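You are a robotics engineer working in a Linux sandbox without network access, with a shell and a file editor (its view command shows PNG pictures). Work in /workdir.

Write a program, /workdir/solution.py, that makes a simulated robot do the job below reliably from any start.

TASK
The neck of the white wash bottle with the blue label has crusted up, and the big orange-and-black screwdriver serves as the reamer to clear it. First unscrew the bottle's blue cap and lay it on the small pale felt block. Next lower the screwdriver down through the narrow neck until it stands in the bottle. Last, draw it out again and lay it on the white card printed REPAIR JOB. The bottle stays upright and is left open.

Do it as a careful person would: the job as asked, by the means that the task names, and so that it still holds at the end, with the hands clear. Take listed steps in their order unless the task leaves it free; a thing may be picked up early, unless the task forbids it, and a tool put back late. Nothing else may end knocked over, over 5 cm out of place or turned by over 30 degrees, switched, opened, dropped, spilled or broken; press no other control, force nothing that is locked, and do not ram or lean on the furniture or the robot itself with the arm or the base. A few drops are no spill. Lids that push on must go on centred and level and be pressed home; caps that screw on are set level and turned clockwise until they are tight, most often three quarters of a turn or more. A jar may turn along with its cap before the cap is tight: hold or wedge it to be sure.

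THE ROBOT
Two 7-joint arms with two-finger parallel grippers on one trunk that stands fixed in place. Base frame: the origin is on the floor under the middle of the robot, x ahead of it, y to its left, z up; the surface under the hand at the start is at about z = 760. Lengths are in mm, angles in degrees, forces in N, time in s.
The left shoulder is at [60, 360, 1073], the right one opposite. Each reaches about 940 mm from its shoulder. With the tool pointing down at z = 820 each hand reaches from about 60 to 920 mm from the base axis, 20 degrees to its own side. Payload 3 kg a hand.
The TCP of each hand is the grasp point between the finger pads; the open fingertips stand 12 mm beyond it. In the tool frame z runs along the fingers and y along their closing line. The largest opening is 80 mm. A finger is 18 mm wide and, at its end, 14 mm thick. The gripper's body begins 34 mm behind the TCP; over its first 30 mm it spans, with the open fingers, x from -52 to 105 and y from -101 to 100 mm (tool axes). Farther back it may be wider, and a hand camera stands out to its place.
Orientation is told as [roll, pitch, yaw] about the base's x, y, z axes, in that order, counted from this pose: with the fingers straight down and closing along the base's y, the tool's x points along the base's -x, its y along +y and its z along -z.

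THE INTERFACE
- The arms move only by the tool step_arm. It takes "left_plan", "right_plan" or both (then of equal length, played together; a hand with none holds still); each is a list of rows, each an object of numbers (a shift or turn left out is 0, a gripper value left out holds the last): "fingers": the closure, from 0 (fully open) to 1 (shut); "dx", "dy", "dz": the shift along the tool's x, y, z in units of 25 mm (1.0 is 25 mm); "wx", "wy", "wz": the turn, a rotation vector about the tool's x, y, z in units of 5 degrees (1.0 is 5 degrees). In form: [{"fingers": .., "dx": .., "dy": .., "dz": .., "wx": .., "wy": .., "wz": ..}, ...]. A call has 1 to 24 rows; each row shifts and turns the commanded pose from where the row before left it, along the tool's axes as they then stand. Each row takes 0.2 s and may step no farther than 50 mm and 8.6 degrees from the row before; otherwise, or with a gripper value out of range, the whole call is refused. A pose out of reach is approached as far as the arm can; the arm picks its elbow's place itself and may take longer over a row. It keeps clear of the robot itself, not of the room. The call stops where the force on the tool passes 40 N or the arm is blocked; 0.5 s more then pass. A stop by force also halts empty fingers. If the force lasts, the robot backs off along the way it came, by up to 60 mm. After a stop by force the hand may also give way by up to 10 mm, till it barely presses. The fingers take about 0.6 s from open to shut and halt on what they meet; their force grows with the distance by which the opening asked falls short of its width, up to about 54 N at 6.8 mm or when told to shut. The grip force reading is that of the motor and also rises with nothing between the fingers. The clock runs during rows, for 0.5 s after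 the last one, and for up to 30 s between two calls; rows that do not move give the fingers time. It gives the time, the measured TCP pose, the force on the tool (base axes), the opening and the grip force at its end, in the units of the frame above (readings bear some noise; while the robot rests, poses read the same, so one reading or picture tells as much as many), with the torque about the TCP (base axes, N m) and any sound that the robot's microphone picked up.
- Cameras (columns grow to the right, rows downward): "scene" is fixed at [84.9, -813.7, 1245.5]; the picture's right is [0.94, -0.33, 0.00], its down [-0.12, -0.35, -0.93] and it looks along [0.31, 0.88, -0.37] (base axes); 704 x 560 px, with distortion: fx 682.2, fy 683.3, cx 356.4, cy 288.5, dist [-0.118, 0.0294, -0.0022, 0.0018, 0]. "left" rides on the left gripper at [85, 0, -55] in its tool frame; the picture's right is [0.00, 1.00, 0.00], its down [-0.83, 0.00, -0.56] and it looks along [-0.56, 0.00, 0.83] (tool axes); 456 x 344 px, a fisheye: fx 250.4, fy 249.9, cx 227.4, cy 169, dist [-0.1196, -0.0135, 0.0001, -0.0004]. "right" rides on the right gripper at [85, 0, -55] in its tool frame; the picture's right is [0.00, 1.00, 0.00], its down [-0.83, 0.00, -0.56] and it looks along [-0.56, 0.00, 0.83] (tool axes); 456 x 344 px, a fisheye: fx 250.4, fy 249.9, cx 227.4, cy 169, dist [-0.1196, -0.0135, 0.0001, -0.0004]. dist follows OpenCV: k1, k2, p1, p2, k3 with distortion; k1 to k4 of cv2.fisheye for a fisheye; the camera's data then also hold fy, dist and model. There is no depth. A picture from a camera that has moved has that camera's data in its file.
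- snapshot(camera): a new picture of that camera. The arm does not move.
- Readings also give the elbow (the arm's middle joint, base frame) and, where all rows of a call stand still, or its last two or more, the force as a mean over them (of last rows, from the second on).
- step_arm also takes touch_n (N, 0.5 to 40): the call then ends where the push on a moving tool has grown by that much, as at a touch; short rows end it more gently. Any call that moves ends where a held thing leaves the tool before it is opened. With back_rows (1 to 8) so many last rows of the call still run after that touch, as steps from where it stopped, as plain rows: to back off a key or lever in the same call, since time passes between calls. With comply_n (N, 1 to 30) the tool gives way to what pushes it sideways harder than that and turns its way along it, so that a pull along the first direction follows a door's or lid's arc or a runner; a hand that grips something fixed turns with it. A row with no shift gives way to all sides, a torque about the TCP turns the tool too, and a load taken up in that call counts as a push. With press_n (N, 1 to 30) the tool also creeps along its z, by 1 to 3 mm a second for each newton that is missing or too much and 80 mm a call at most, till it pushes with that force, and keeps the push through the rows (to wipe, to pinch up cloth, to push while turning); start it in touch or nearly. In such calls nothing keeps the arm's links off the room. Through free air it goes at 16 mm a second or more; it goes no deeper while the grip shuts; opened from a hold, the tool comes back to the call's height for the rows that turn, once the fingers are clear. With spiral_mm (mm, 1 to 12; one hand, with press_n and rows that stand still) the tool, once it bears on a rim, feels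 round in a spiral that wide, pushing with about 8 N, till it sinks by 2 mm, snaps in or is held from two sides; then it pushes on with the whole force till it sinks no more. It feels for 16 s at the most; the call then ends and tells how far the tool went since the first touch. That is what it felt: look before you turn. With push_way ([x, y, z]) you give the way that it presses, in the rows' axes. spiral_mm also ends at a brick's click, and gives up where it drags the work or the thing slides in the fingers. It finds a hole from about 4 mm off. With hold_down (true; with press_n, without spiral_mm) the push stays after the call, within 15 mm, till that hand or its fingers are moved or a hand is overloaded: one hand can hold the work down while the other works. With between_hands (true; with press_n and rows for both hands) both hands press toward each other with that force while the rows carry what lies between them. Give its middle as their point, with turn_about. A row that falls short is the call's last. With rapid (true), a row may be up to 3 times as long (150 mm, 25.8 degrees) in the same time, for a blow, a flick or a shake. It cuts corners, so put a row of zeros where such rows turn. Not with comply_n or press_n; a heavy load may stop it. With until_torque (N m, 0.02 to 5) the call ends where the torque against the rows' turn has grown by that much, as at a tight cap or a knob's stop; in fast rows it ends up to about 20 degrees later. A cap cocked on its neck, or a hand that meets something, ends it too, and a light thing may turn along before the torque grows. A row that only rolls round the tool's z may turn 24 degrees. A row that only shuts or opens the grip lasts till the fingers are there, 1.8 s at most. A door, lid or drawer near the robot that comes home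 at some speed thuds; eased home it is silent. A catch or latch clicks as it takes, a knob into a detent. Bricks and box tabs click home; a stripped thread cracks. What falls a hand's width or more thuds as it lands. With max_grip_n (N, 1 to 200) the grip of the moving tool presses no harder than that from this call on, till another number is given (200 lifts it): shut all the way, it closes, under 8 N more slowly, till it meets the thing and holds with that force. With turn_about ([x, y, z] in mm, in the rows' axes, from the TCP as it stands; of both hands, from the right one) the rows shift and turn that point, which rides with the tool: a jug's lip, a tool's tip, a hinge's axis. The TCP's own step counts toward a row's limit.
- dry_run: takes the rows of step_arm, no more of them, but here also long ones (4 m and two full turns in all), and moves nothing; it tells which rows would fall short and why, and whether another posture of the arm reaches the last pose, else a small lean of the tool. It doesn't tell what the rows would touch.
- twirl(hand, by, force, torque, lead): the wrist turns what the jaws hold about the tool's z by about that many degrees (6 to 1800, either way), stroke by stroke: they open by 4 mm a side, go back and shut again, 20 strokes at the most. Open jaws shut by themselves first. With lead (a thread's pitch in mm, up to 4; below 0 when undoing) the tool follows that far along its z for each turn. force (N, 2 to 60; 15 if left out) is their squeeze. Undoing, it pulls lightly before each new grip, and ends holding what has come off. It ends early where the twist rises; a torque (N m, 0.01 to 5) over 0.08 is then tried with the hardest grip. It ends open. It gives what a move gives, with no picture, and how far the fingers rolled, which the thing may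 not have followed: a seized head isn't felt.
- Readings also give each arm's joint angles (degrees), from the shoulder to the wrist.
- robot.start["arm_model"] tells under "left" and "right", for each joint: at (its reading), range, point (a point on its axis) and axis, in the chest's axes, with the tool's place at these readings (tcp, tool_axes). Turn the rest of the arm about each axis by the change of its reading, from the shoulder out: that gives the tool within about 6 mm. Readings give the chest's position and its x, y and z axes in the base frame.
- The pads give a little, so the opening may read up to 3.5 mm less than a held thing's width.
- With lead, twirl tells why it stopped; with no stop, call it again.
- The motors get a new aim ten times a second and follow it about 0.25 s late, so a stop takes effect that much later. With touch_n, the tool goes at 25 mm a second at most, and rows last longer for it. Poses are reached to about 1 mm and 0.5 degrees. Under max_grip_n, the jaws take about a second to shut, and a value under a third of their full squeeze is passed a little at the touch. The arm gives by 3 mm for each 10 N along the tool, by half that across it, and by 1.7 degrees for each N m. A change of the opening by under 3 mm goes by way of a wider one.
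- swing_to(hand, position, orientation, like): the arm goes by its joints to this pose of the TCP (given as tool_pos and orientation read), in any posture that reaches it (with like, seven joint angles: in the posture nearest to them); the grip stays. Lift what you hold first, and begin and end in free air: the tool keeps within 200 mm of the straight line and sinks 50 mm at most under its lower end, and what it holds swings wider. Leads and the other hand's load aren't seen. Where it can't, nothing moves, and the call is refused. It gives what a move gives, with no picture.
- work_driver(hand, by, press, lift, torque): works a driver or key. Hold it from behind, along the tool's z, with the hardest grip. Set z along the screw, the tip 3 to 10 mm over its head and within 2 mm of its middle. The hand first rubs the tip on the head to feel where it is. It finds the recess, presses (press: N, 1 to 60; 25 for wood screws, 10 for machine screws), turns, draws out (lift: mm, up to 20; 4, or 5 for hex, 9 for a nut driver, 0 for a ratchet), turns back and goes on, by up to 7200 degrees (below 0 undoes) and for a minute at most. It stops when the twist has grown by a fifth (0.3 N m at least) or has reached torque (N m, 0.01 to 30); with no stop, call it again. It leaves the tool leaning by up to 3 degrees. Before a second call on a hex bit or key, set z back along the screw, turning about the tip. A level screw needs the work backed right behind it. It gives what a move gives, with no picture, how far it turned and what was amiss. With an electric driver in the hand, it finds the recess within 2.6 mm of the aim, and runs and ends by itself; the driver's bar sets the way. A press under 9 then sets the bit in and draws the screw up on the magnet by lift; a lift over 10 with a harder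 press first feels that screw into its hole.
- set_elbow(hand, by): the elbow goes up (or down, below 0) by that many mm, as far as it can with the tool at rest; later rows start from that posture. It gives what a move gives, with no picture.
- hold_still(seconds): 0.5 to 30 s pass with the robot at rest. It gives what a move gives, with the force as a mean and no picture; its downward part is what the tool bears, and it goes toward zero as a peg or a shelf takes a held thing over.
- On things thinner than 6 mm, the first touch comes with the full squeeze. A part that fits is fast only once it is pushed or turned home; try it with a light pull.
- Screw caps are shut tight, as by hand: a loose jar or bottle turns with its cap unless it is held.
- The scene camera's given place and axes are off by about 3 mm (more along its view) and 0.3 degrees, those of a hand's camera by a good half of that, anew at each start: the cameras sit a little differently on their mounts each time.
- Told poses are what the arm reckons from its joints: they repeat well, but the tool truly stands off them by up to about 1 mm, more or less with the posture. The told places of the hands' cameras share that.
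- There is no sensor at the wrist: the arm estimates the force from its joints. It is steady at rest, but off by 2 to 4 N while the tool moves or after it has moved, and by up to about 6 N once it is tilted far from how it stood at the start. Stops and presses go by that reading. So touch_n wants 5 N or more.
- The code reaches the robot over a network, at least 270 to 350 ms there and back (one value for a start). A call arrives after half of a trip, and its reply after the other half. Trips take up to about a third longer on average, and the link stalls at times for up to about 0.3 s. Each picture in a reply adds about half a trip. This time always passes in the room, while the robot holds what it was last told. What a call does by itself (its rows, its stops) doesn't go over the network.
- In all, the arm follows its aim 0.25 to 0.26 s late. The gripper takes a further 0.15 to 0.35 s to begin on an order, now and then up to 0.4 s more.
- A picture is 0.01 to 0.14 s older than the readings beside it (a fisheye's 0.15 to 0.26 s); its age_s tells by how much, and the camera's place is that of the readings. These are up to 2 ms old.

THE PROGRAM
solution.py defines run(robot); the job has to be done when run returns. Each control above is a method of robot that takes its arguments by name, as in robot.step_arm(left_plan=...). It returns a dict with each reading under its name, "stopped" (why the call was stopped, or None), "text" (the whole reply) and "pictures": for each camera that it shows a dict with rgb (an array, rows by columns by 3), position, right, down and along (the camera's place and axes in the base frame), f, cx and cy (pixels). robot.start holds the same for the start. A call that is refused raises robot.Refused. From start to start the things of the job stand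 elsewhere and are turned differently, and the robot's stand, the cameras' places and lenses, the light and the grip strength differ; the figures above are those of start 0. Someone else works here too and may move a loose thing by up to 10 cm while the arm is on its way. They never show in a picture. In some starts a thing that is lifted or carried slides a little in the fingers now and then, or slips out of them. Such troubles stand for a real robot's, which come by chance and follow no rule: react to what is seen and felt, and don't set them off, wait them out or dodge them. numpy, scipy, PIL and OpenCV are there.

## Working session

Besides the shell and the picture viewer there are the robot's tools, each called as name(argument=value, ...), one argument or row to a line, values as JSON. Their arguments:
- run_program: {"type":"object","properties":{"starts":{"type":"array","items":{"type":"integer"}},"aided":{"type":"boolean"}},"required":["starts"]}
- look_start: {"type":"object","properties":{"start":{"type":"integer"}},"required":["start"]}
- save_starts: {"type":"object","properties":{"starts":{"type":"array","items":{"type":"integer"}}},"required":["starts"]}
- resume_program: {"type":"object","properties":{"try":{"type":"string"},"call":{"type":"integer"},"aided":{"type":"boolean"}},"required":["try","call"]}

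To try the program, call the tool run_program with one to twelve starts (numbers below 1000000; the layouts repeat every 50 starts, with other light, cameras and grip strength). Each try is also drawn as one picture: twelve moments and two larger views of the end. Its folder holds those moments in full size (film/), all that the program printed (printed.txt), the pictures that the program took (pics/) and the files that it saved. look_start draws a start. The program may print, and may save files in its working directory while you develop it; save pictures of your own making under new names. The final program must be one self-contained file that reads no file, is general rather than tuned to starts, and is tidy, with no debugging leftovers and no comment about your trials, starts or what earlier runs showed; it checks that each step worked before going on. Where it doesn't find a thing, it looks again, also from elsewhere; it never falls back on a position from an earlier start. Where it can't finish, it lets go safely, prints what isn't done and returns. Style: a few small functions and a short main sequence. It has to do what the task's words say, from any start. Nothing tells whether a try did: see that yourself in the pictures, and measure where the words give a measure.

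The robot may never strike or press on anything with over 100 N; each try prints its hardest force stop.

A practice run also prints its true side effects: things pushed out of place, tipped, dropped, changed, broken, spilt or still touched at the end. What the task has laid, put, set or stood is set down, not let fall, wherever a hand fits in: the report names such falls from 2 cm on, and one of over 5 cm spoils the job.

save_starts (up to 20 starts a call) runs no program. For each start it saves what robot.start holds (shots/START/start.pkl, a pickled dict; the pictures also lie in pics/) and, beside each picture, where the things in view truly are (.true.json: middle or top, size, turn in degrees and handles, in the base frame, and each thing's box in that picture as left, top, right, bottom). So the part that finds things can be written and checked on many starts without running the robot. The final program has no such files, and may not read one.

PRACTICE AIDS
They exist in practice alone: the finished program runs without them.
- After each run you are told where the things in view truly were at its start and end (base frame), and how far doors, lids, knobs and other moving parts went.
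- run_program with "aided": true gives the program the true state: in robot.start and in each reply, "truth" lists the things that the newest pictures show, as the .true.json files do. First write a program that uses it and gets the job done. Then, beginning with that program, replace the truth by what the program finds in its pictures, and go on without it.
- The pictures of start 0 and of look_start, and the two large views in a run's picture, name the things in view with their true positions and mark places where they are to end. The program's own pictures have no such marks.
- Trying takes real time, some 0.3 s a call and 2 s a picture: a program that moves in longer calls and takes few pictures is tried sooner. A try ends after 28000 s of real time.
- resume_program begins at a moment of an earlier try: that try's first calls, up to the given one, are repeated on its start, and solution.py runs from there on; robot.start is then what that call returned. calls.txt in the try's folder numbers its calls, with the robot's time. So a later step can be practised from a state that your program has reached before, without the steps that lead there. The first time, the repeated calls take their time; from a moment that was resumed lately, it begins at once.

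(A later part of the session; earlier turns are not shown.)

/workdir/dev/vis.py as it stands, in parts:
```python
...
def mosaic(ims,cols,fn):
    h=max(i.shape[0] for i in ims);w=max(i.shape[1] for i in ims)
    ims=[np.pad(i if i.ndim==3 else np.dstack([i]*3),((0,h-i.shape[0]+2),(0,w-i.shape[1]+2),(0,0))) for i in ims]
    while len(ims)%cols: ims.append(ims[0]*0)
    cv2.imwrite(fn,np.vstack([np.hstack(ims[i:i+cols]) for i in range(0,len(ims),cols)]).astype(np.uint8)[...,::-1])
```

```bash
cd /workdir; ls; ls dev; ls runs; cat dev/kin.py; cat dev/vis.py; cat dev/base.py; cat dev/pre.py
```

```text
dev
pics
runs
shots
solution.py
start0
anchors.py
base.py
kin.py
lay.png
lay.py
m.png
m0.png
m1.png
pre.py
study.py
study2.py
study3.py
summ.py
vis.py
002_start1
004_start0
005_start13
006_start13
007_start13
008_start0
008_start1
008_start10
008_start11
008_start2
008_start3
008_start4
008_start5
008_start6
008_start7
008_start8
008_start9
import numpy as np
from scipy.spatial.transform import Rotation as Rot
UP=np.array([0,0,1.])
TABLE=760.
def box_points(x,y,z,step=12):
    g=[np.linspace(a,b,int(np.ceil((b-a)/step))+1) for a,b in (x,y,z)]
    P=np.stack(np.meshgrid(*g),-1).reshape(-1,3)
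    return P[((P==P.min(0))|(P==P.max(0))).any(1)]
def hand_balls(opening):
    """rows of x,y,z,r in tool frame"""
    h=opening/2
    parts=[(box_points((-12,12),(-93,93),(-104,-42),14),8),(box_points((-49,-33),(-13,13),(-77,-47)),3),
      (np.array([[92,0,-65.]]),21),(np.linspace([30,0,-93],[80,0,-72],5),7),
      (np.linspace([0,0,-135],[0,0,-215],4),50),(np.array([[0,75,-133],[0,50,-135.]]),26),(np.linspace([0,-50,-122],[0,-95,-122],3),12)]
    return np.vstack([np.c_[p,np.full(len(p),r)] for p,r in parts])
def finger_balls(opening):
    h=opening/2; parts=[]
    for s in (-1,1):
        parts+=[box_points((-7,7),sorted((s*(h+2),s*(h+12))),(-8,10),10),box_points((-8,8),sorted((s*(h+14),s*(h+24))),(-32,-18),10)]
    P=np.vstack(parts); return np.c_[P,np.full(len(P),2.)]
class Arm:
    def __init__(s,start,h):
        m=start['arm_model'][h]; c=np.array(start['chest position'])
        s.at=np.array(m['at']);s.lo,s.hi=np.array(m['range']).T
        s.pt=np.array(m['point'])+c;s.ax=np.array(m['axis']);s.ax/=np.linalg.norm(s.ax,axis=1)[:,None]
        s.tcp=np.array(m['tcp'])+c;s.R=np.array(m['tool_axes']).T
    def fk(s,q):
        q=np.atleast_2d(q);R=np.tile(np.eye(3),(len(q),1,1));t=np.zeros((len(q),3));pts=[];axs=[]
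        for i in range(7):
            p=R@s.pt[i]+t;pts.append(p);axs.append(R@s.ax[i])
            R=R@Rot.from_rotvec(np.radians(q[:,i]-s.at[i])[:,None]*s.ax[i]).as_matrix();t=p-R@s.pt[i]
        return R@s.tcp+t,R@s.R,np.stack(pts,1),np.stack(axs,1)
    def ik(s,q,p,R,n=30):
        q=np.array(q,float)
        for _ in range(n):
            p0,R0,pts,axs=s.fk(q)
            e=np.c_[(p-p0)/300,Rot.from_matrix(R@R0.transpose(0,2,1)).as_rotvec()]
            J=np.concatenate([np.cross(axs,p0[:,None]-pts)/300,axs],2)
            d=(J@np.linalg.solve(J.transpose(0,2,1)@J+1e-3*np.eye(6),e[...,None]))[...,0]
            d/=np.maximum(1,np.abs(d).max(1)/.4)[:,None]
            q=np.clip(q+np.degrees(d),s.lo,s.hi)
        return q,np.linalg.norm(e,axis=1)*300
    def balls(s,q):
        p,R,pts,axs=s.fk(q);sh,el,wr=pts[:,1],pts[:,3],pts[:,5]
        fore=axs[:,4]*np.sign(np.sum(axs[:,4]*(wr-el),1))[:,None]
        B=[(sh-UP*z,r) for z,r in ((0,80),(100,70),(200,70),(290,100))]+[(sh+(pts[:,2]-sh)*f,65) for f in (.35,.7)]+[(el+axs[:,3]*k,62) for k in (-50,50)]
        B+=[(wr-fore*d+axs[:,5]*k,r) for d,k,r in ((300,0,60),(230,0,58),(160,55,42),(90,80,40),(0,75,55),(0,0,56))]
        B+=[((wr+p-R[:,:,2]*207)/2,54)]
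        return np.stack([np.c_[c,np.full(len(c),r)] for c,r in B],1)
import numpy as np, cv2, pickle
from scipy.spatial.transform import Rotation as Rot
R0=np.diag([-1.,1,-1])
def rot(o): return Rot.from_euler('xyz',o,degrees=True).as_matrix()@R0
def project(pic,P):
    d=np.asarray(P,float)-pic['position']
    x,y,z=d@pic['right'],d@pic['down'],d@pic['along']; k=pic['dist']
    if pic['model']=='fisheye':
        r=np.hypot(x,y)+1e-9; t=np.arctan2(r,z); t2=t*t
        s=t*(1+t2*(k[0]+t2*(k[1]+t2*(k[2]+t2*k[3]))))/r; u,v=x*s,y*s; bad=t>1.2
    else:
        x,y=x/z,y/z; r2=x*x+y*y; s=1+r2*(k[0]+r2*(k[1]+r2*k[4]))
        u=x*s+2*k[2]*x*y+k[3]*(r2+2*x*x); v=y*s+k[2]*(r2+2*y*y)+2*k[3]*x*y; bad=(z<=0)|(r2>1)
    return np.where(bad[...,None],-99,np.stack([u*pic['f']+pic['cx'],v*pic['fy']+pic['cy']],-1))
def plane(pic,o,u,v,ur,vr,res=0.25,grid=10):
    a=np.arange(ur[0],ur[1],res);b=np.arange(vr[0],vr[1],res)
    P=np.array(o)+a[None,:,None]*np.array(u)+b[:,None,None]*np.array(v)
    m=project(pic,P).astype(np.float32)
    im=cv2.remap(pic['rgb'],m[...,0],m[...,1],cv2.INTER_CUBIC)
    if grid:
        ov=im.copy()
        for g in range(int(np.ceil(ur[0]/grid))*grid,int(ur[1]),grid):
            x=int((g-ur[0])/res); cv2.line(ov,(x,0),(x,im.shape[0]),(255,0,0) if g==0 else (0,255,0),1)
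            if g%(2*grid)==0: cv2.putText(im,str(g),(x+1,12),0,.4,(255,255,0));cv2.putText(ov,str(g),(x+1,12),0,.4,(255,255,0))
        for g in range(int(np.ceil(vr[0]/grid))*grid,int(vr[1]),grid):
            y=int((g-vr[0])/res); cv2.line(ov,(0,y),(im.shape[1],y),(255,0,0) if g==0 else (0,255,0),1)
            cv2.putText(im,str(g),(1,y-1),0,.4,(255,255,0));cv2.putText(ov,str(g),(1,y-1),0,.4,(255,255,0))
        im=cv2.addWeighted(im,.7,ov,.3,0)
    return im
def mosaic(ims,cols,fn):
    h=max(i.shape[0] for i in ims);w=max(i.shape[1] for i in ims)
    ims=[np.pad(i if i.ndim==3 else np.dstack([i]*3),((0,h-i.shape[0]+2),(0,w-i.shape[1]+2),(0,0))) for i in ims]
    while len(ims)%cols: ims.append(ims[0]*0)
    cv2.imwrite(fn,np.vstack([np.hstack(ims[i:i+cols]) for i in range(0,len(ims),cols)]).astype(np.uint8)[...,::-1])
import numpy as np, pickle, time
from scipy.spatial.transform import Rotation as Rot
R0=np.diag([-1.,1,-1])
def rot(o): return Rot.from_euler('xyz',o,degrees=True).as_matrix()@R0
def eul(R): return Rot.from_matrix(R@R0).as_euler('xyz',degrees=True)
class B:
    def __init__(s,robot):
        s.r=robot; s.now=robot.start; s.shots=[]
    def pose(s,h): return np.array(s.now[h+'_tool_pos'],float),rot(s.now[h+'_orientation'])
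    def rows(s,h,p,R,step=40,turn=8):
        p0,Ra=s.pose(h); R=Ra if R is None else R
        w=Rot.from_matrix(Ra.T@R).as_rotvec(degrees=True); d=np.array(p)-p0
        n=int(max(1,np.ceil(np.linalg.norm(d)/step),np.ceil(np.linalg.norm(w)/turn)))
        out=[]
        for i in range(n):
            Ri=Ra@Rot.from_rotvec(w*i/n,degrees=True).as_matrix()
            out.append(dict(zip(['dx','dy','dz','wx','wy','wz'],map(float,np.r_[Ri.T@d/n/25,w/n/5]))))
        return out
    def move(s,h,p,R=None,step=40,turn=8,**k):
        rows=s.rows(h,p,R,step,turn)
        for i in range(0,len(rows),24):
            t=time.time()
            s.now=s.r.step_arm(**{h+'_plan':rows[i:i+24]},**k)
            print('move',h,np.round(p,1),'->',s.now[h+'_tool_pos'],s.now[h+'_orientation'],s.now['stopped'],s.now[h+'_wrist_force'],s.now[h+'_joint angles'],list(s.now.get('pictures',{})),round(time.time()-t,1))
            if s.now['stopped']: break
        return s.now
    def grip(s,h,w,**k):
        s.now=s.r.step_arm(**{h+'_plan':[{'fingers':1-w/80}]},**k); print('grip',h,w,s.now[h+'_gripper_width'],s.now[h+'_finger_force'],s.now['stopped'])
    def snap(s,c,tag=''):
        r=s.r.snapshot(camera=c); p=r['pictures'][c]
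        s.shots.append(dict(cam=c,tag=tag,pic={k:p[k] for k in p},now={k:v for k,v in s.now.items() if k not in('pictures',)},truth=r.get('truth')))
        return r
    def save(s): pickle.dump(s.shots,open('shots.pkl','wb'))
def view(cam,look_at,up):
    """tool pose that puts camera at cam looking at look_at; picture's down along 'up'"""
    a=np.array(look_at,float)-cam; a/=np.linalg.norm(a)
    d=np.array(up,float); d-=a*(a@d); d/=np.linalg.norm(d); r=np.cross(d,a)
    C=np.array([[0,1,0],[-.8275,0,-.5615],[-.5615,0,.8275]]).T
    R=np.c_[r,d,a]@C.T
    u,_,vt=np.linalg.svd(R); R=u@vt
    return np.array(cam)-R@[85,0,-55],R
import numpy as np, pickle, time
from scipy.spatial.transform import Rotation as Rot
R0=np.diag([-1.,1,-1])
def rot(o): return Rot.from_euler('xyz',o,degrees=True).as_matrix()@R0
def eul(R): return Rot.from_matrix(R@R0).as_euler('xyz',degrees=True)
class B:
    def __init__(s,robot):
        s.r=robot; s.now=robot.start; s.shots=[]
    def pose(s,h): return np.array(s.now[h+'_tool_pos'],float),rot(s.now[h+'_orientation'])
    def rows(s,h,p,R,step=40,turn=8):
        p0,Ra=s.pose(h); R=Ra if R is None else R
        w=Rot.from_matrix(Ra.T@R).as_rotvec(degrees=True); d=np.array(p)-p0
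        n=int(max(1,np.ceil(np.linalg.norm(d)/step),np.ceil(np.linalg.norm(w)/turn)))
        out=[]
        for i in range(n):
            Ri=Ra@Rot.from_rotvec(w*i/n,degrees=True).as_matrix()
            out.append(dict(zip(['dx','dy','dz','wx','wy','wz'],map(float,np.r_[Ri.T@d/n/25,w/n/5]))))
        return out
    def move(s,h,p,R=None,step=40,turn=8,**k):
        rows=s.rows(h,p,R,step,turn)
        for i in range(0,len(rows),24):
            t=time.time()
            s.now=s.r.step_arm(**{h+'_plan':rows[i:i+24]},**k)
            print('move',h,np.round(p,1),'->',s.now[h+'_tool_pos'],s.now[h+'_orientation'],s.now['stopped'],s.now[h+'_wrist_force'],s.now[h+'_joint angles'],list(s.now.get('pictures',{})),round(time.time()-t,1))
            if s.now['stopped']: break
        return s.now
    def grip(s,h,w,**k):
        s.now=s.r.step_arm(**{h+'_plan':[{'fingers':1-w/80}]},**k); print('grip',h,w,s.now[h+'_gripper_width'],s.now[h+'_finger_force'],s.now['stopped'])
    def snap(s,c,tag=''):
        r=s.r.snapshot(camera=c); p=r['pictures'][c]
        s.shots.append(dict(cam=c,tag=tag,pic={k:p[k] for k in p},now={k:v for k,v in s.now.items() if k not in('pictures',)},truth=r.get('truth')))
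        return r
    def save(s): pickle.dump(s.shots,open('shots.pkl','wb'))
def view(cam,look_at,up):
    """tool pose that puts camera at cam looking at look_at; picture's down along 'up'"""
    a=np.array(look_at,float)-cam; a/=np.linalg.norm(a)
    d=np.array(up,float); d-=a*(a@d); d/=np.linalg.norm(d); r=np.cross(d,a)
    C=np.array([[0,1,0],[-.8275,0,-.5615],[-.5615,0,.8275]]).T
    R=np.c_[r,d,a]@C.T
    u,_,vt=np.linalg.svd(R); R=u@vt
    return np.array(cam)-R@[85,0,-55],R
import numpy as np
from scipy.spatial.transform import Rotation as Rot
UP=np.array([0,0,1.])
TABLE=760.
def box_points(x,y,z,step=12):
    g=[np.linspace(a,b,int(np.ceil((b-a)/step))+1) for a,b in (x,y,z)]
    P=np.stack(np.meshgrid(*g),-1).reshape(-1,3)
    return P[((P==P.min(0))|(P==P.max(0))).any(1)]
def hand_balls(opening):
    """rows of x,y,z,r in tool frame"""
    h=opening/2
    parts=[(box_points((-12,12),(-93,93),(-104,-42),14),8),(box_points((-49,-33),(-13,13),(-77,-47)),3),
      (np.array([[92,0,-65.]]),21),(np.linspace([30,0,-93],[80,0,-72],5),7),
      (np.linspace([0,0,-135],[0,0,-215],4),50),(np.array([[0,75,-133],[0,50,-135.]]),26),(np.linspace([0,-50,-122],[0,-95,-122],3),12)]
    return np.vstack([np.c_[p,np.full(len(p),r)] for p,r in parts])
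def finger_balls(opening):
    h=opening/2; parts=[]
    for s in (-1,1):
        parts+=[box_points((-7,7),sorted((s*(h+2),s*(h+12))),(-8,10),10),box_points((-8,8),sorted((s*(h+14),s*(h+24))),(-32,-18),10)]
    P=np.vstack(parts); return np.c_[P,np.full(len(P),2.)]
class Arm:
    def __init__(s,start,h):
        m=start['arm_model'][h]; c=np.array(start['chest position'])
        s.at=np.array(m['at']);s.lo,s.hi=np.array(m['range']).T
        s.pt=np.array(m['point'])+c;s.ax=np.array(m['axis']);s.ax/=np.linalg.norm(s.ax,axis=1)[:,None]
        s.tcp=np.array(m['tcp'])+c;s.R=np.array(m['tool_axes']).T
    def fk(s,q):
        q=np.atleast_2d(q);R=np.tile(np.eye(3),(len(q),1,1));t=np.zeros((len(q),3));pts=[];axs=[]
        for i in range(7):
            p=R@s.pt[i]+t;pts.append(p);axs.append(R@s.ax[i])
            R=R@Rot.from_rotvec(np.radians(q[:,i]-s.at[i])[:,None]*s.ax[i]).as_matrix();t=p-R@s.pt[i]
        return R@s.tcp+t,R@s.R,np.stack(pts,1),np.stack(axs,1)
    def ik(s,q,p,R,n=30):
        q=np.array(q,float)
        for _ in range(n):
            p0,R0,pts,axs=s.fk(q)
            e=np.c_[(p-p0)/300,Rot.from_matrix(R@R0.transpose(0,2,1)).as_rotvec()]
            J=np.concatenate([np.cross(axs,p0[:,None]-pts)/300,axs],2)
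            d=(J@np.linalg.solve(J.transpose(0,2,1)@J+1e-3*np.eye(6),e[...,None]))[...,0]
            d/=np.maximum(1,np.abs(d).max(1)/.4)[:,None]
            q=np.clip(q+np.degrees(d),s.lo,s.hi)
        return q,np.linalg.norm(e,axis=1)*300
    def balls(s,q):
        p,R,pts,axs=s.fk(q);sh,el,wr=pts[:,1],pts[:,3],pts[:,5]
        fore=axs[:,4]*np.sign(np.sum(axs[:,4]*(wr-el),1))[:,None]
        B=[(sh-UP*z,r) for z,r in ((0,80),(100,70),(200,70),(290,100))]+[(sh+(pts[:,2]-sh)*f,65) for f in (.35,.7)]+[(el+axs[:,3]*k,62) for k in (-50,50)]
        B+=[(wr-fore*d+axs[:,5]*k,r) for d,k,r in ((300,0,60),(230,0,58),(160,55,42),(90,80,40),(0,75,55),(0,0,56))]
        B+=[((wr+p-R[:,:,2]*207)/2,54)]
        return np.stack([np.c_[c,np.full(len(c),r)] for c,r in B],1)
def frame(z,x):
    z=np.array(z,float);z/=np.linalg.norm(z);x=np.array(x,float);x-=z*(z@x);x/=np.linalg.norm(x);return np.c_[x,np.cross(z,x),z]
def tr(r):
    t=r['truth']; t=t['things'] if isinstance(t,dict) else t
    return {x['name']:x for x in t}
def swing(b,h,p,R,like=None):
    k={} if like is None else dict(like=[float(x) for x in like])
    b.now=b.r.swing_to(hand=h,position=[float(x) for x in p],orientation=[float(x) for x in eul(R)],**k)
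    print('swing',h,np.round(p,1),b.now[h+'_tool_pos'],b.now[h+'_joint angles'],like,b.now['stopped'],b.now['t'])
def show(b,tag):
    T=tr(b.snap('scene',tag))
    for n in ['board wash bottle','blue bottle cap','cross screwdriver']:
        if n in T: print('   ',tag,n,{k:v for k,v in T[n].items() if k in('centre','yaw','tilt','foot_top_z','handles')})
```

```bash
cd /workdir; cat solution.py | tail -60; cat dev/study.py; cat dev/summ.py
```

```text
    for s in (-1,1):
        parts+=[box_points((-7,7),sorted((s*(h+2),s*(h+12))),(-8,10),10),box_points((-8,8),sorted((s*(h+14),s*(h+24))),(-32,-18),10)]
    P=np.vstack(parts); return np.c_[P,np.full(len(P),2.)]
class Arm:
    def __init__(s,start,h):
        m=start['arm_model'][h]; c=np.array(start['chest position'])
        s.at=np.array(m['at']);s.lo,s.hi=np.array(m['range']).T
        s.pt=np.array(m['point'])+c;s.ax=np.array(m['axis']);s.ax/=np.linalg.norm(s.ax,axis=1)[:,None]
        s.tcp=np.array(m['tcp'])+c;s.R=np.array(m['tool_axes']).T
    def fk(s,q):
        q=np.atleast_2d(q);R=np.tile(np.eye(3),(len(q),1,1));t=np.zeros((len(q),3));pts=[];axs=[]
        for i in range(7):
            p=R@s.pt[i]+t;pts.append(p);axs.append(R@s.ax[i])
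            R=R@Rot.from_rotvec(np.radians(q[:,i]-s.at[i])[:,None]*s.ax[i]).as_matrix();t=p-R@s.pt[i]
        return R@s.tcp+t,R@s.R,np.stack(pts,1),np.stack(axs,1)
    def ik(s,q,p,R,n=30):
        q=np.array(q,float)
        for _ in range(n):
            p0,R0,pts,axs=s.fk(q)
            e=np.c_[(p-p0)/300,Rot.from_matrix(R@R0.transpose(0,2,1)).as_rotvec()]
            J=np.concatenate([np.cross(axs,p0[:,None]-pts)/300,axs],2)
            d=(J@np.linalg.solve(J.transpose(0,2,1)@J+1e-3*np.eye(6),e[...,None]))[...,0]
            d/=np.maximum(1,np.abs(d).max(1)/.4)[:,None]
            q=np.clip(q+np.degrees(d),s.lo,s.hi)
        return q,np.linalg.norm(e,axis=1)*300
    def balls(s,q):
        p,R,pts,axs=s.fk(q);sh,el,wr=pts[:,1],pts[:,3],pts[:,5]
        fore=axs[:,4]*np.sign(np.sum(axs[:,4]*(wr-el),1))[:,None]
        B=[(sh-UP*z,r) for z,r in ((0,80),(100,70),(200,70),(290,100))]+[(sh+(pts[:,2]-sh)*f,65) for f in (.35,.7)]+[(el+axs[:,3]*k,62) for k in (-50,50)]
        B+=[(wr-fore*d+axs[:,5]*k,r) for d,k,r in ((300,0,60),(230,0,58),(160,55,42),(90,80,40),(0,75,55),(0,0,56))]
        B+=[((wr+p-R[:,:,2]*207)/2,54)]
        return np.stack([np.c_[c,np.full(len(c),r)] for c,r in B],1)
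def frame(z,x):
    z=np.array(z,float);z/=np.linalg.norm(z);x=np.array(x,float);x-=z*(z@x);x/=np.linalg.norm(x);return np.c_[x,np.cross(z,x),z]
def tr(r):
    t=r['truth']; t=t['things'] if isinstance(t,dict) else t
    return {x['name']:x for x in t}
def swing(b,h,p,R,like=None):
    k={} if like is None else dict(like=[float(x) for x in like])
    b.now=b.r.swing_to(hand=h,position=[float(x) for x in p],orientation=[float(x) for x in eul(R)],**k)
    print('swing',h,np.round(p,1),b.now[h+'_tool_pos'],b.now[h+'_joint angles'],like,b.now['stopped'],b.now['t'])
def show(b,tag):
    T=tr(b.snap('scene',tag))
    for n in ['board wash bottle','blue bottle cap','cross screwdriver']:
        if n in T: print('   ',tag,n,{k:v for k,v in T[n].items() if k in('centre','yaw','tilt','foot_top_z','handles')})
ANCH= {(381.0, -119.0): (530.0, 20.0, [374.0, 111.0]), (394.0, 60.0): (630.0, 20.0, [372.0, 166.0]), (327.0, 142.0): (580.0, 120.0, [329.0, 328.0]), (348.0, 156.0): (580.0, 70.0, [307.0, 338.0]), (398.0, 76.0): (630.0, 70.0, [376.0, -16.0]), (342.0, 82.0): (580.0, 120.0, [297.0, 260.0]), (733.0, 25.0): (880.0, 170.0, [615.0, 235.0]), (387.0, 1.0): (630.0, 70.0, [401.0, 125.0]), (466.0, -20.0): (630.0, 120.0, [345.0, 365.0]), (398.0, 203.0): (630.0, 70.0, [376.0, 384.0]), (385.0, -131.0): (580.0, 20.0, [300.0, 325.0]), (389.0, -4.0): (580.0, 70.0, [305.0, 335.0]), (432.0, -26.0): (630.0, 70.0, [384.0, 260.0]), (436.0, -87.0): (580.0, 20.0, [326.0, 261.0]), (365.0, 2.0): (630.0, 70.0, [367.0, 164.0]), (373.0, 63.0): (630.0, 120.0, [370.0, 260.0]), (309.0, 96.0): (530.0, 70.0, [289.0, 333.0]), (346.0, -58.0): (580.0, 20.0, [339.0, 25.0]), (322.0, 165.0): (580.0, 70.0, [318.0, 276.0]), (412.0, 22.0): (580.0, 70.0, [317.0, 187.0]), (376.0, 23.0): (530.0, 120.0, [275.0, 56.0]), (421.0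, -8.0): (630.0, 70.0, [403.0, 139.0]), (467.0, -89.0): (630.0, 20.0, [379.0, 58.0]), (415.0, -5.0): (630.0, 70.0, [380.0, 259.0]), (387.0, -61.0): (580.0, 20.0, [327.0, 363.0]), (390.0, 83.0): (630.0, 70.0, [352.0, 248.0]), (493.0, -88.0): (630.0, 70.0, [345.0, 156.0]), (435.0, -121.0): (580.0, 20.0, [409.0, 141.0]), (295.0, 17.0): (530.0, 70.0, [244.0, 395.0]), (318.0, -49.0): (580.0, 70.0, [323.0, 94.0]), (338.0, 64.0): (580.0, 70.0, [322.0, 325.0]), (265.0, 94.0): (530.0, 70.0, [240.0, -19.0]), (298.0, 136.0): (580.0, 120.0, [306.0, 431.0]), (347.0, -46.0): (630.0, 120.0, [355.0, 136.0]), (365.0, -5.0): (630.0, 70.0, [381.0, 416.0])}
def both(b,pl,pr,R):
    L=b.rows('left',pl,R,45);Rr=b.rows('right',pr,R,45);n=max(len(L),len(Rr))
    L+=[{}]*(n-len(L)+1);Rr+=[{}]*(n-len(Rr)+1)
    b.now=b.r.step_arm(left_plan=L,right_plan=Rr);print(b.now['left_tool_pos'],b.now['right_tool_pos'],b.now['stopped'])
def run(robot):
    b=B(robot);T=tr(robot.start)
    key=min(ANCH,key=lambda k:np.hypot(*(np.array(k)-T['board wash bottle']['centre'][:2])));X0,Y0,k=ANCH[key]
    C=np.array([85,0,-55.])
    R=rot([0,10,0]);both(b,[380,220,1200]-R@C,[380,-150,1200]-R@C,R);b.snap('left','lookout');b.snap('right','lookout')
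    R=rot([0,25 if X0<700 else 10,0]);x=X0-225
    both(b,[x,Y0+260,1090]-R@C,[x,Y0-100,1090]-R@C,R);b.snap('left','s1');b.snap('right','s1')
    both(b,[x,Y0+70,1090]-R@C,[x,Y0-290,1090]-R@C,R);b.snap('left','s2');b.snap('right','s2')
    both(b,[k[0]-15,k[1],1070]-R@C,[x,Y0-420,1090]-R@C,R);b.snap('left','block')
    b.save()
import sys; sys.path.insert(0,'/workdir/dev')
from kin import *; from summ import truth
import pickle
def sd_box(P,c,half,yaw=0):
    d=P-c;a=np.radians(yaw);d=np.stack([d[...,0]*np.cos(a)+d[...,1]*np.sin(a),d[...,1]*np.cos(a)-d[...,0]*np.sin(a),d[...,2]],-1)
    q=np.abs(d)-half;return np.linalg.norm(np.maximum(q,0),axis=-1)+np.minimum(q.max(-1),0)
def sd_bottle(P,c):
    r=np.hypot(P[...,0]-c[0],P[...,1]-c[1]);z=P[...,2]-760
    prof=np.interp(z,[112,140],[30,16]);return np.hypot(np.maximum(r-prof,0)*np.where((z>112)&(z<145),.9,1),np.maximum(z-161,0))+np.minimum(r-prof,0)*(z<161)
def sd_driver(P,c,u):
    d=P-c;t=np.clip(d@u,-88,100);return np.linalg.norm(d-t[...,None]*u,axis=-1)-np.interp(t,[-45,-22,0,5],[17,13,13,3])
def layout(s):
    T=truth(s)
    for n,dy in (('steel ultrasonic bath',0),('blue screen heater',270),('white UV curing box',-270)):
        if n in T: X0,Y0=T[n]['centre'][0],T[n]['centre'][1]+dy
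    return T,X0,Y0
def fixed(P,X0,Y0):
    return np.min([P[...,2]-760,sd_box(P,[X0,Y0,823],[56,90,63]),sd_box(P,[X0-35,Y0,880],[10,10,22]),sd_box(P,[X0,Y0-270,800],[78,116,42]),sd_box(P,[X0,Y0+270,800],[66,107,43]),sd_box(P,[X0-45,Y0+270,840],[10,10,20])],0)
def frame(z,x):
    z=np.array(z,float);z/=np.linalg.norm(z);x=np.array(x,float);x-=z*(z@x);x/=np.linalg.norm(x);return np.c_[x,np.cross(z,x),z]
def put(H,p,R): return np.einsum('nij,kj->nki',R,H[:,:3])+p[:,None]
if __name__=='__main__':
  H=hand_balls(80);F=finger_balls(46)
  for s in range(35):
    T,X0,Y0=layout(s)
    b=np.array(T['board wash bottle']['centre']);sd=T['cross screwdriver'];c=np.array(sd['centre']);a=np.radians(sd['yaw']);u=np.array([np.cos(a),np.sin(a),0])
    k=T['felt polishing block']
    C=[(t,p,side) for t in range(-85,-5,5) for p in range(-20,55,5) for side in (1,-1)]
    P=np.array([c+u*t+UP*4 for t,p,_ in C]);R=np.array([frame(-UP*np.cos(np.radians(p))+u*np.sin(np.radians(p)),u*side) for t,p,side in C])
    def clear(Hh,own):
        W=put(Hh,P,R);d=np.minimum(np.minimum(fixed(W,X0,Y0)+(0 if own else 100*(W[...,2]<800)),sd_bottle(W,b)),sd_box(W,k['centre'],[30,20,28],k['yaw']))
        if own:d=np.minimum(d,sd_driver(W,c,u)+4)
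        return (d-Hh[:,3]).min(1)
    d=np.minimum(clear(H,1),clear(F,0))
    o=np.argsort(-np.minimum(d,10)+np.array([abs(t+48)*.03+abs(p-20)*.02 for t,p,_ in C]))
    rel=b-c
    print(s,'bottle along/across',round(rel@u),round(np.cross(u,rel)[2]),'best',[(C[i],round(d[i],1)) for i in o[:1]],'max',round(d.max(),1),C[d.argmax()],'n>6',(d>6).sum())
import json,glob,pickle,sys
import numpy as np
from PIL import Image
def truth(s):
    T={}
    for c in ['scene','left','right']:
        for t in json.load(open(f'/workdir/shots/{s}/pics/000_{c}.true.json'))['things']:
            T.setdefault(t['name'],t)
    return T
if __name__=='__main__':
  for s in range(35):
    T=truth(s)
    d=pickle.load(open(f'shots/{s}/start.pkl','rb'))
    o=f'{s:2d} '
    for n in ['board wash bottle','blue bottle cap','felt polishing block','cross screwdriver','index card']:
        t=T.get(n)
        o+= f"| {n.split()[-1][:5]} {[int(x) for x in t['centre']]} {[int(x) for x in t['size']]} {t['yaw']:.0f} " if t else '| none '
    print(o)
    print('    ', d['left_tool_pos'],d['right_tool_pos'],d['pictures']['scene']['position'],d['chest position'], T['cross screwdriver'].get('handles'))
```

```bash
cd /workdir; cat > dev/v1.py <<'E'
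import sys,pickle; sys.path.insert(0,'dev')
from vis import *
ims=[]
for s in map(int,sys.argv[1:]):
    S=pickle.load(open(f'runs/008_start{s}/shots.pkl','rb'))
    ims+=[x['pic']['rgb'] for x in S]; 
    st=pickle.load(open(f'shots/{s}/start.pkl','rb'))
    ims.append(cv2.resize(st['pictures']['scene']['rgb'],(456,344)))
mosaic(ims,4,'dev/m.png')
E
python dev/v1.py 0 1
```

```text
(no output)
```

View /workdir/dev/m.png

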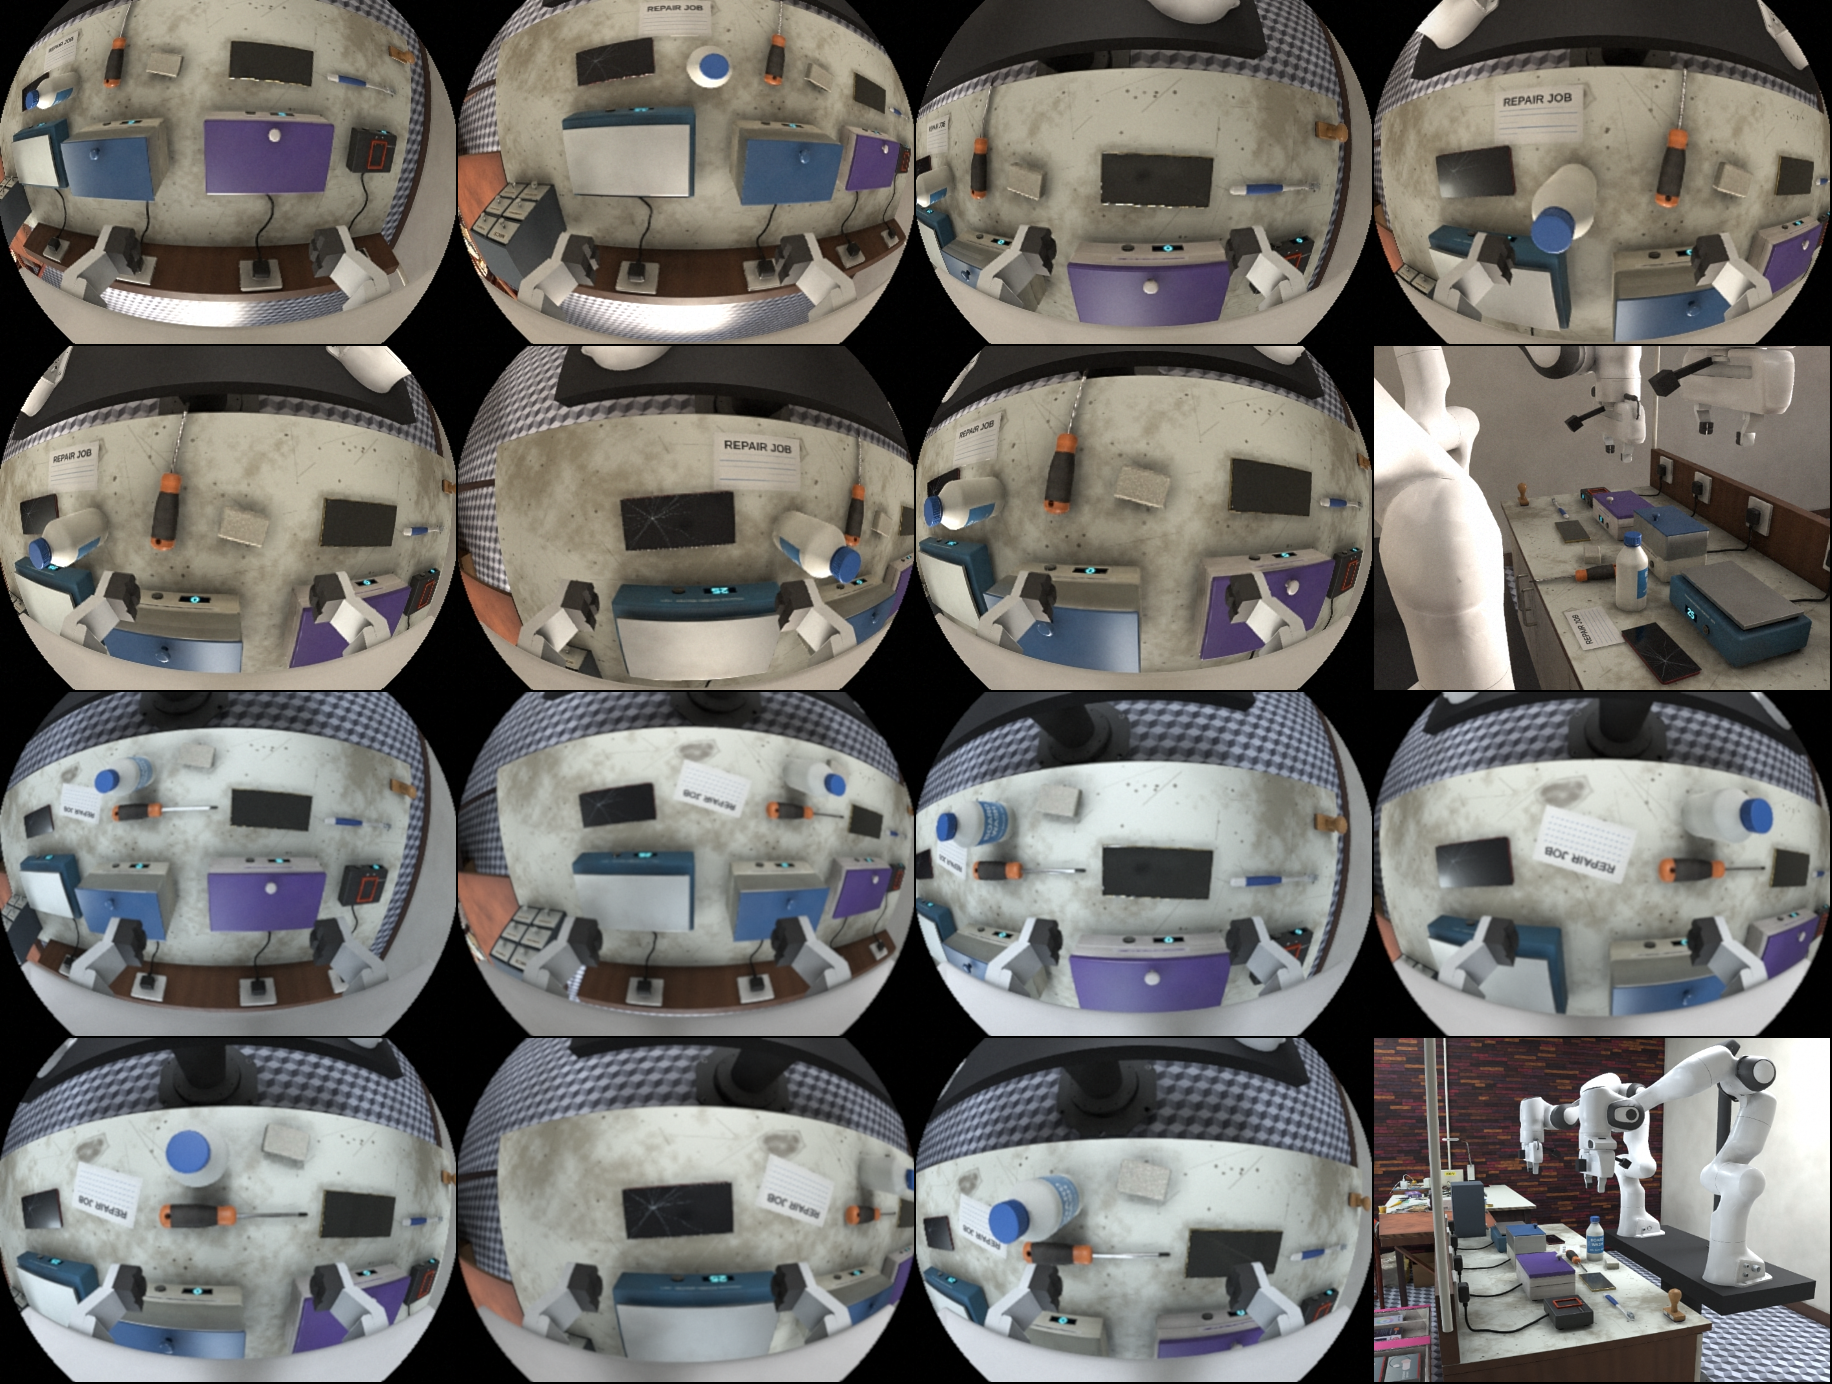

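```bash
cd /workdir; cat > dev/v2.py <<'E'
import sys,pickle; sys.path.insert(0,'dev')
from vis import *
ims=[]
for s in range(2,12):
    S=pickle.load(open(f'runs/008_start{s}/shots.pkl','rb'))
    ims+=[S[i]['pic']['rgb'] for i in (5,6)]; 
mosaic(ims,4,'dev/m.png')
print(S[0]['pic'].keys()); print(S[4]['truth'])
E
python dev/v2.py
```

```text
dict_keys(['position', 'right', 'down', 'along', 'f', 'cx', 'cy', 'fy', 'dist', 'model', 'age_s', 'rgb'])
[{'name': 'board wash bottle', 'centre': [389.0, -4.0, 839.0], 'size': [60.0, 60.0, 158.0], 'yaw': -90.0, 'tilt': 0, 'foot_top_z': [760.0, 918.0]}, {'name': 'felt polishing block', 'centre': [305.0, 335.0, 772.0], 'size': [60.0, 40.0, 25.0], 'yaw': -116.0, 'tilt': 0, 'foot_top_z': [760.0, 785.0]}, {'name': 'cross screwdriver', 'centre': [420.0, 150.0, 775.0], 'size': [204.0, 34.0, 31.0], 'yaw': 90.0, 'tilt': 0, 'foot_top_z': [760.0, 791.0], 'handles': [[420.0, 94.0, 775.0]]}, {'name': 'index card', 'centre': [335.0, -120.0, 761.0], 'size': [127.0, 76.0, 2.0], 'yaw': 90.0, 'tilt': 0, 'foot_top_z': [760.0, 762.0]}, {'name': 'blue bottle cap', 'centre': [389.0, -4.0, 913.0], 'size': [32.0, 32.0, 16.0], 'yaw': -90.0, 'tilt': 0, 'foot_top_z': [905.0, 921.0]}, {'name': 'ultrasonic bath lid', 'centre': [579.0, 70.0, 883.0], 'handles': [[545.0, 70.0, 899.0]], 'moves': 'turns', 'axis': [0.0, 1.0, 0.0], 'pivot': [634.0, 70.0, 882.0], 'now': -0.0, 'shut_open': [0.0, 105.0]}, {'name': 'cracked screen', 'centre': [415.0, -230.0, 768.0], 'size': [148.0, 70.0, 2.0], 'yaw': 94.0, 'tilt': 0, 'foot_top_z': [767.0, 769.0]}, {'name': 'screen heater key', 'centre': [503.0, -230.0, 788.0], 'handles': [[502.0, -230.0, 788.0]], 'moves': 'slides', 'axis': [1.0, 0.0, 0.0], 'now': -0.0, 'shut_open': [0.0, 2.0]}, {'name': 'red broken phone', 'centre': [415.0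, -230.0, 763.0], 'size': [150.0, 72.0, 6.0], 'yaw': 94.0, 'tilt': 0, 'foot_top_z': [760.0, 766.0]}, {'name': 'blue screen heater', 'centre': [580.0, -200.0, 800.0], 'size': [230.0, 150.0, 81.0], 'yaw': 90.0, 'tilt': 0, 'foot_top_z': [760.0, 841.0]}, {'name': 'ultrasonic bath key', 'centre': [526.0, 40.0, 787.0], 'handles': [[524.0, 40.0, 787.0]], 'moves': 'slides', 'axis': [1.0, 0.0, 0.0], 'now': -0.0, 'shut_open': [0.0, 2.0]}, {'name': 'steel ultrasonic bath', 'centre': [580.0, 70.0, 820.0], 'size': [175.0, 105.0, 120.0], 'yaw': 90.0, 'tilt': 0, 'foot_top_z': [760.0, 880.0]}, {'name': 'curing box key', 'centre': [516.0, 310.0, 785.0], 'handles': [[514.0, 310.0, 785.0]], 'moves': 'slides', 'axis': [1.0, 0.0, 0.0], 'now': -0.0, 'shut_open': [0.0, 2.0]}, {'name': 'curing box lid', 'centre': [580.0, 340.0, 836.0], 'handles': [[535.0, 340.0, 856.0]], 'moves': 'turns', 'axis': [0.0, 1.0, 0.0], 'pivot': [644.0, 340.0, 841.0], 'now': -0.0, 'shut_open': [0.0, 105.0]}, {'name': 'clear glass guard', 'centre': [425.0, 350.0, 769.0], 'size': [146.0, 67.0, 1.0], 'yaw': 87.0, 'tilt': 0, 'foot_top_z': [768.0, 769.0]}, {'name': 'gold phone', 'centre': [425.0, 350.0, 764.0], 'size': [152.0, 72.0, 8.0], 'yaw': 87.0, 'tilt': 0, 'foot_top_z': [760.0, 768.0]}]
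```

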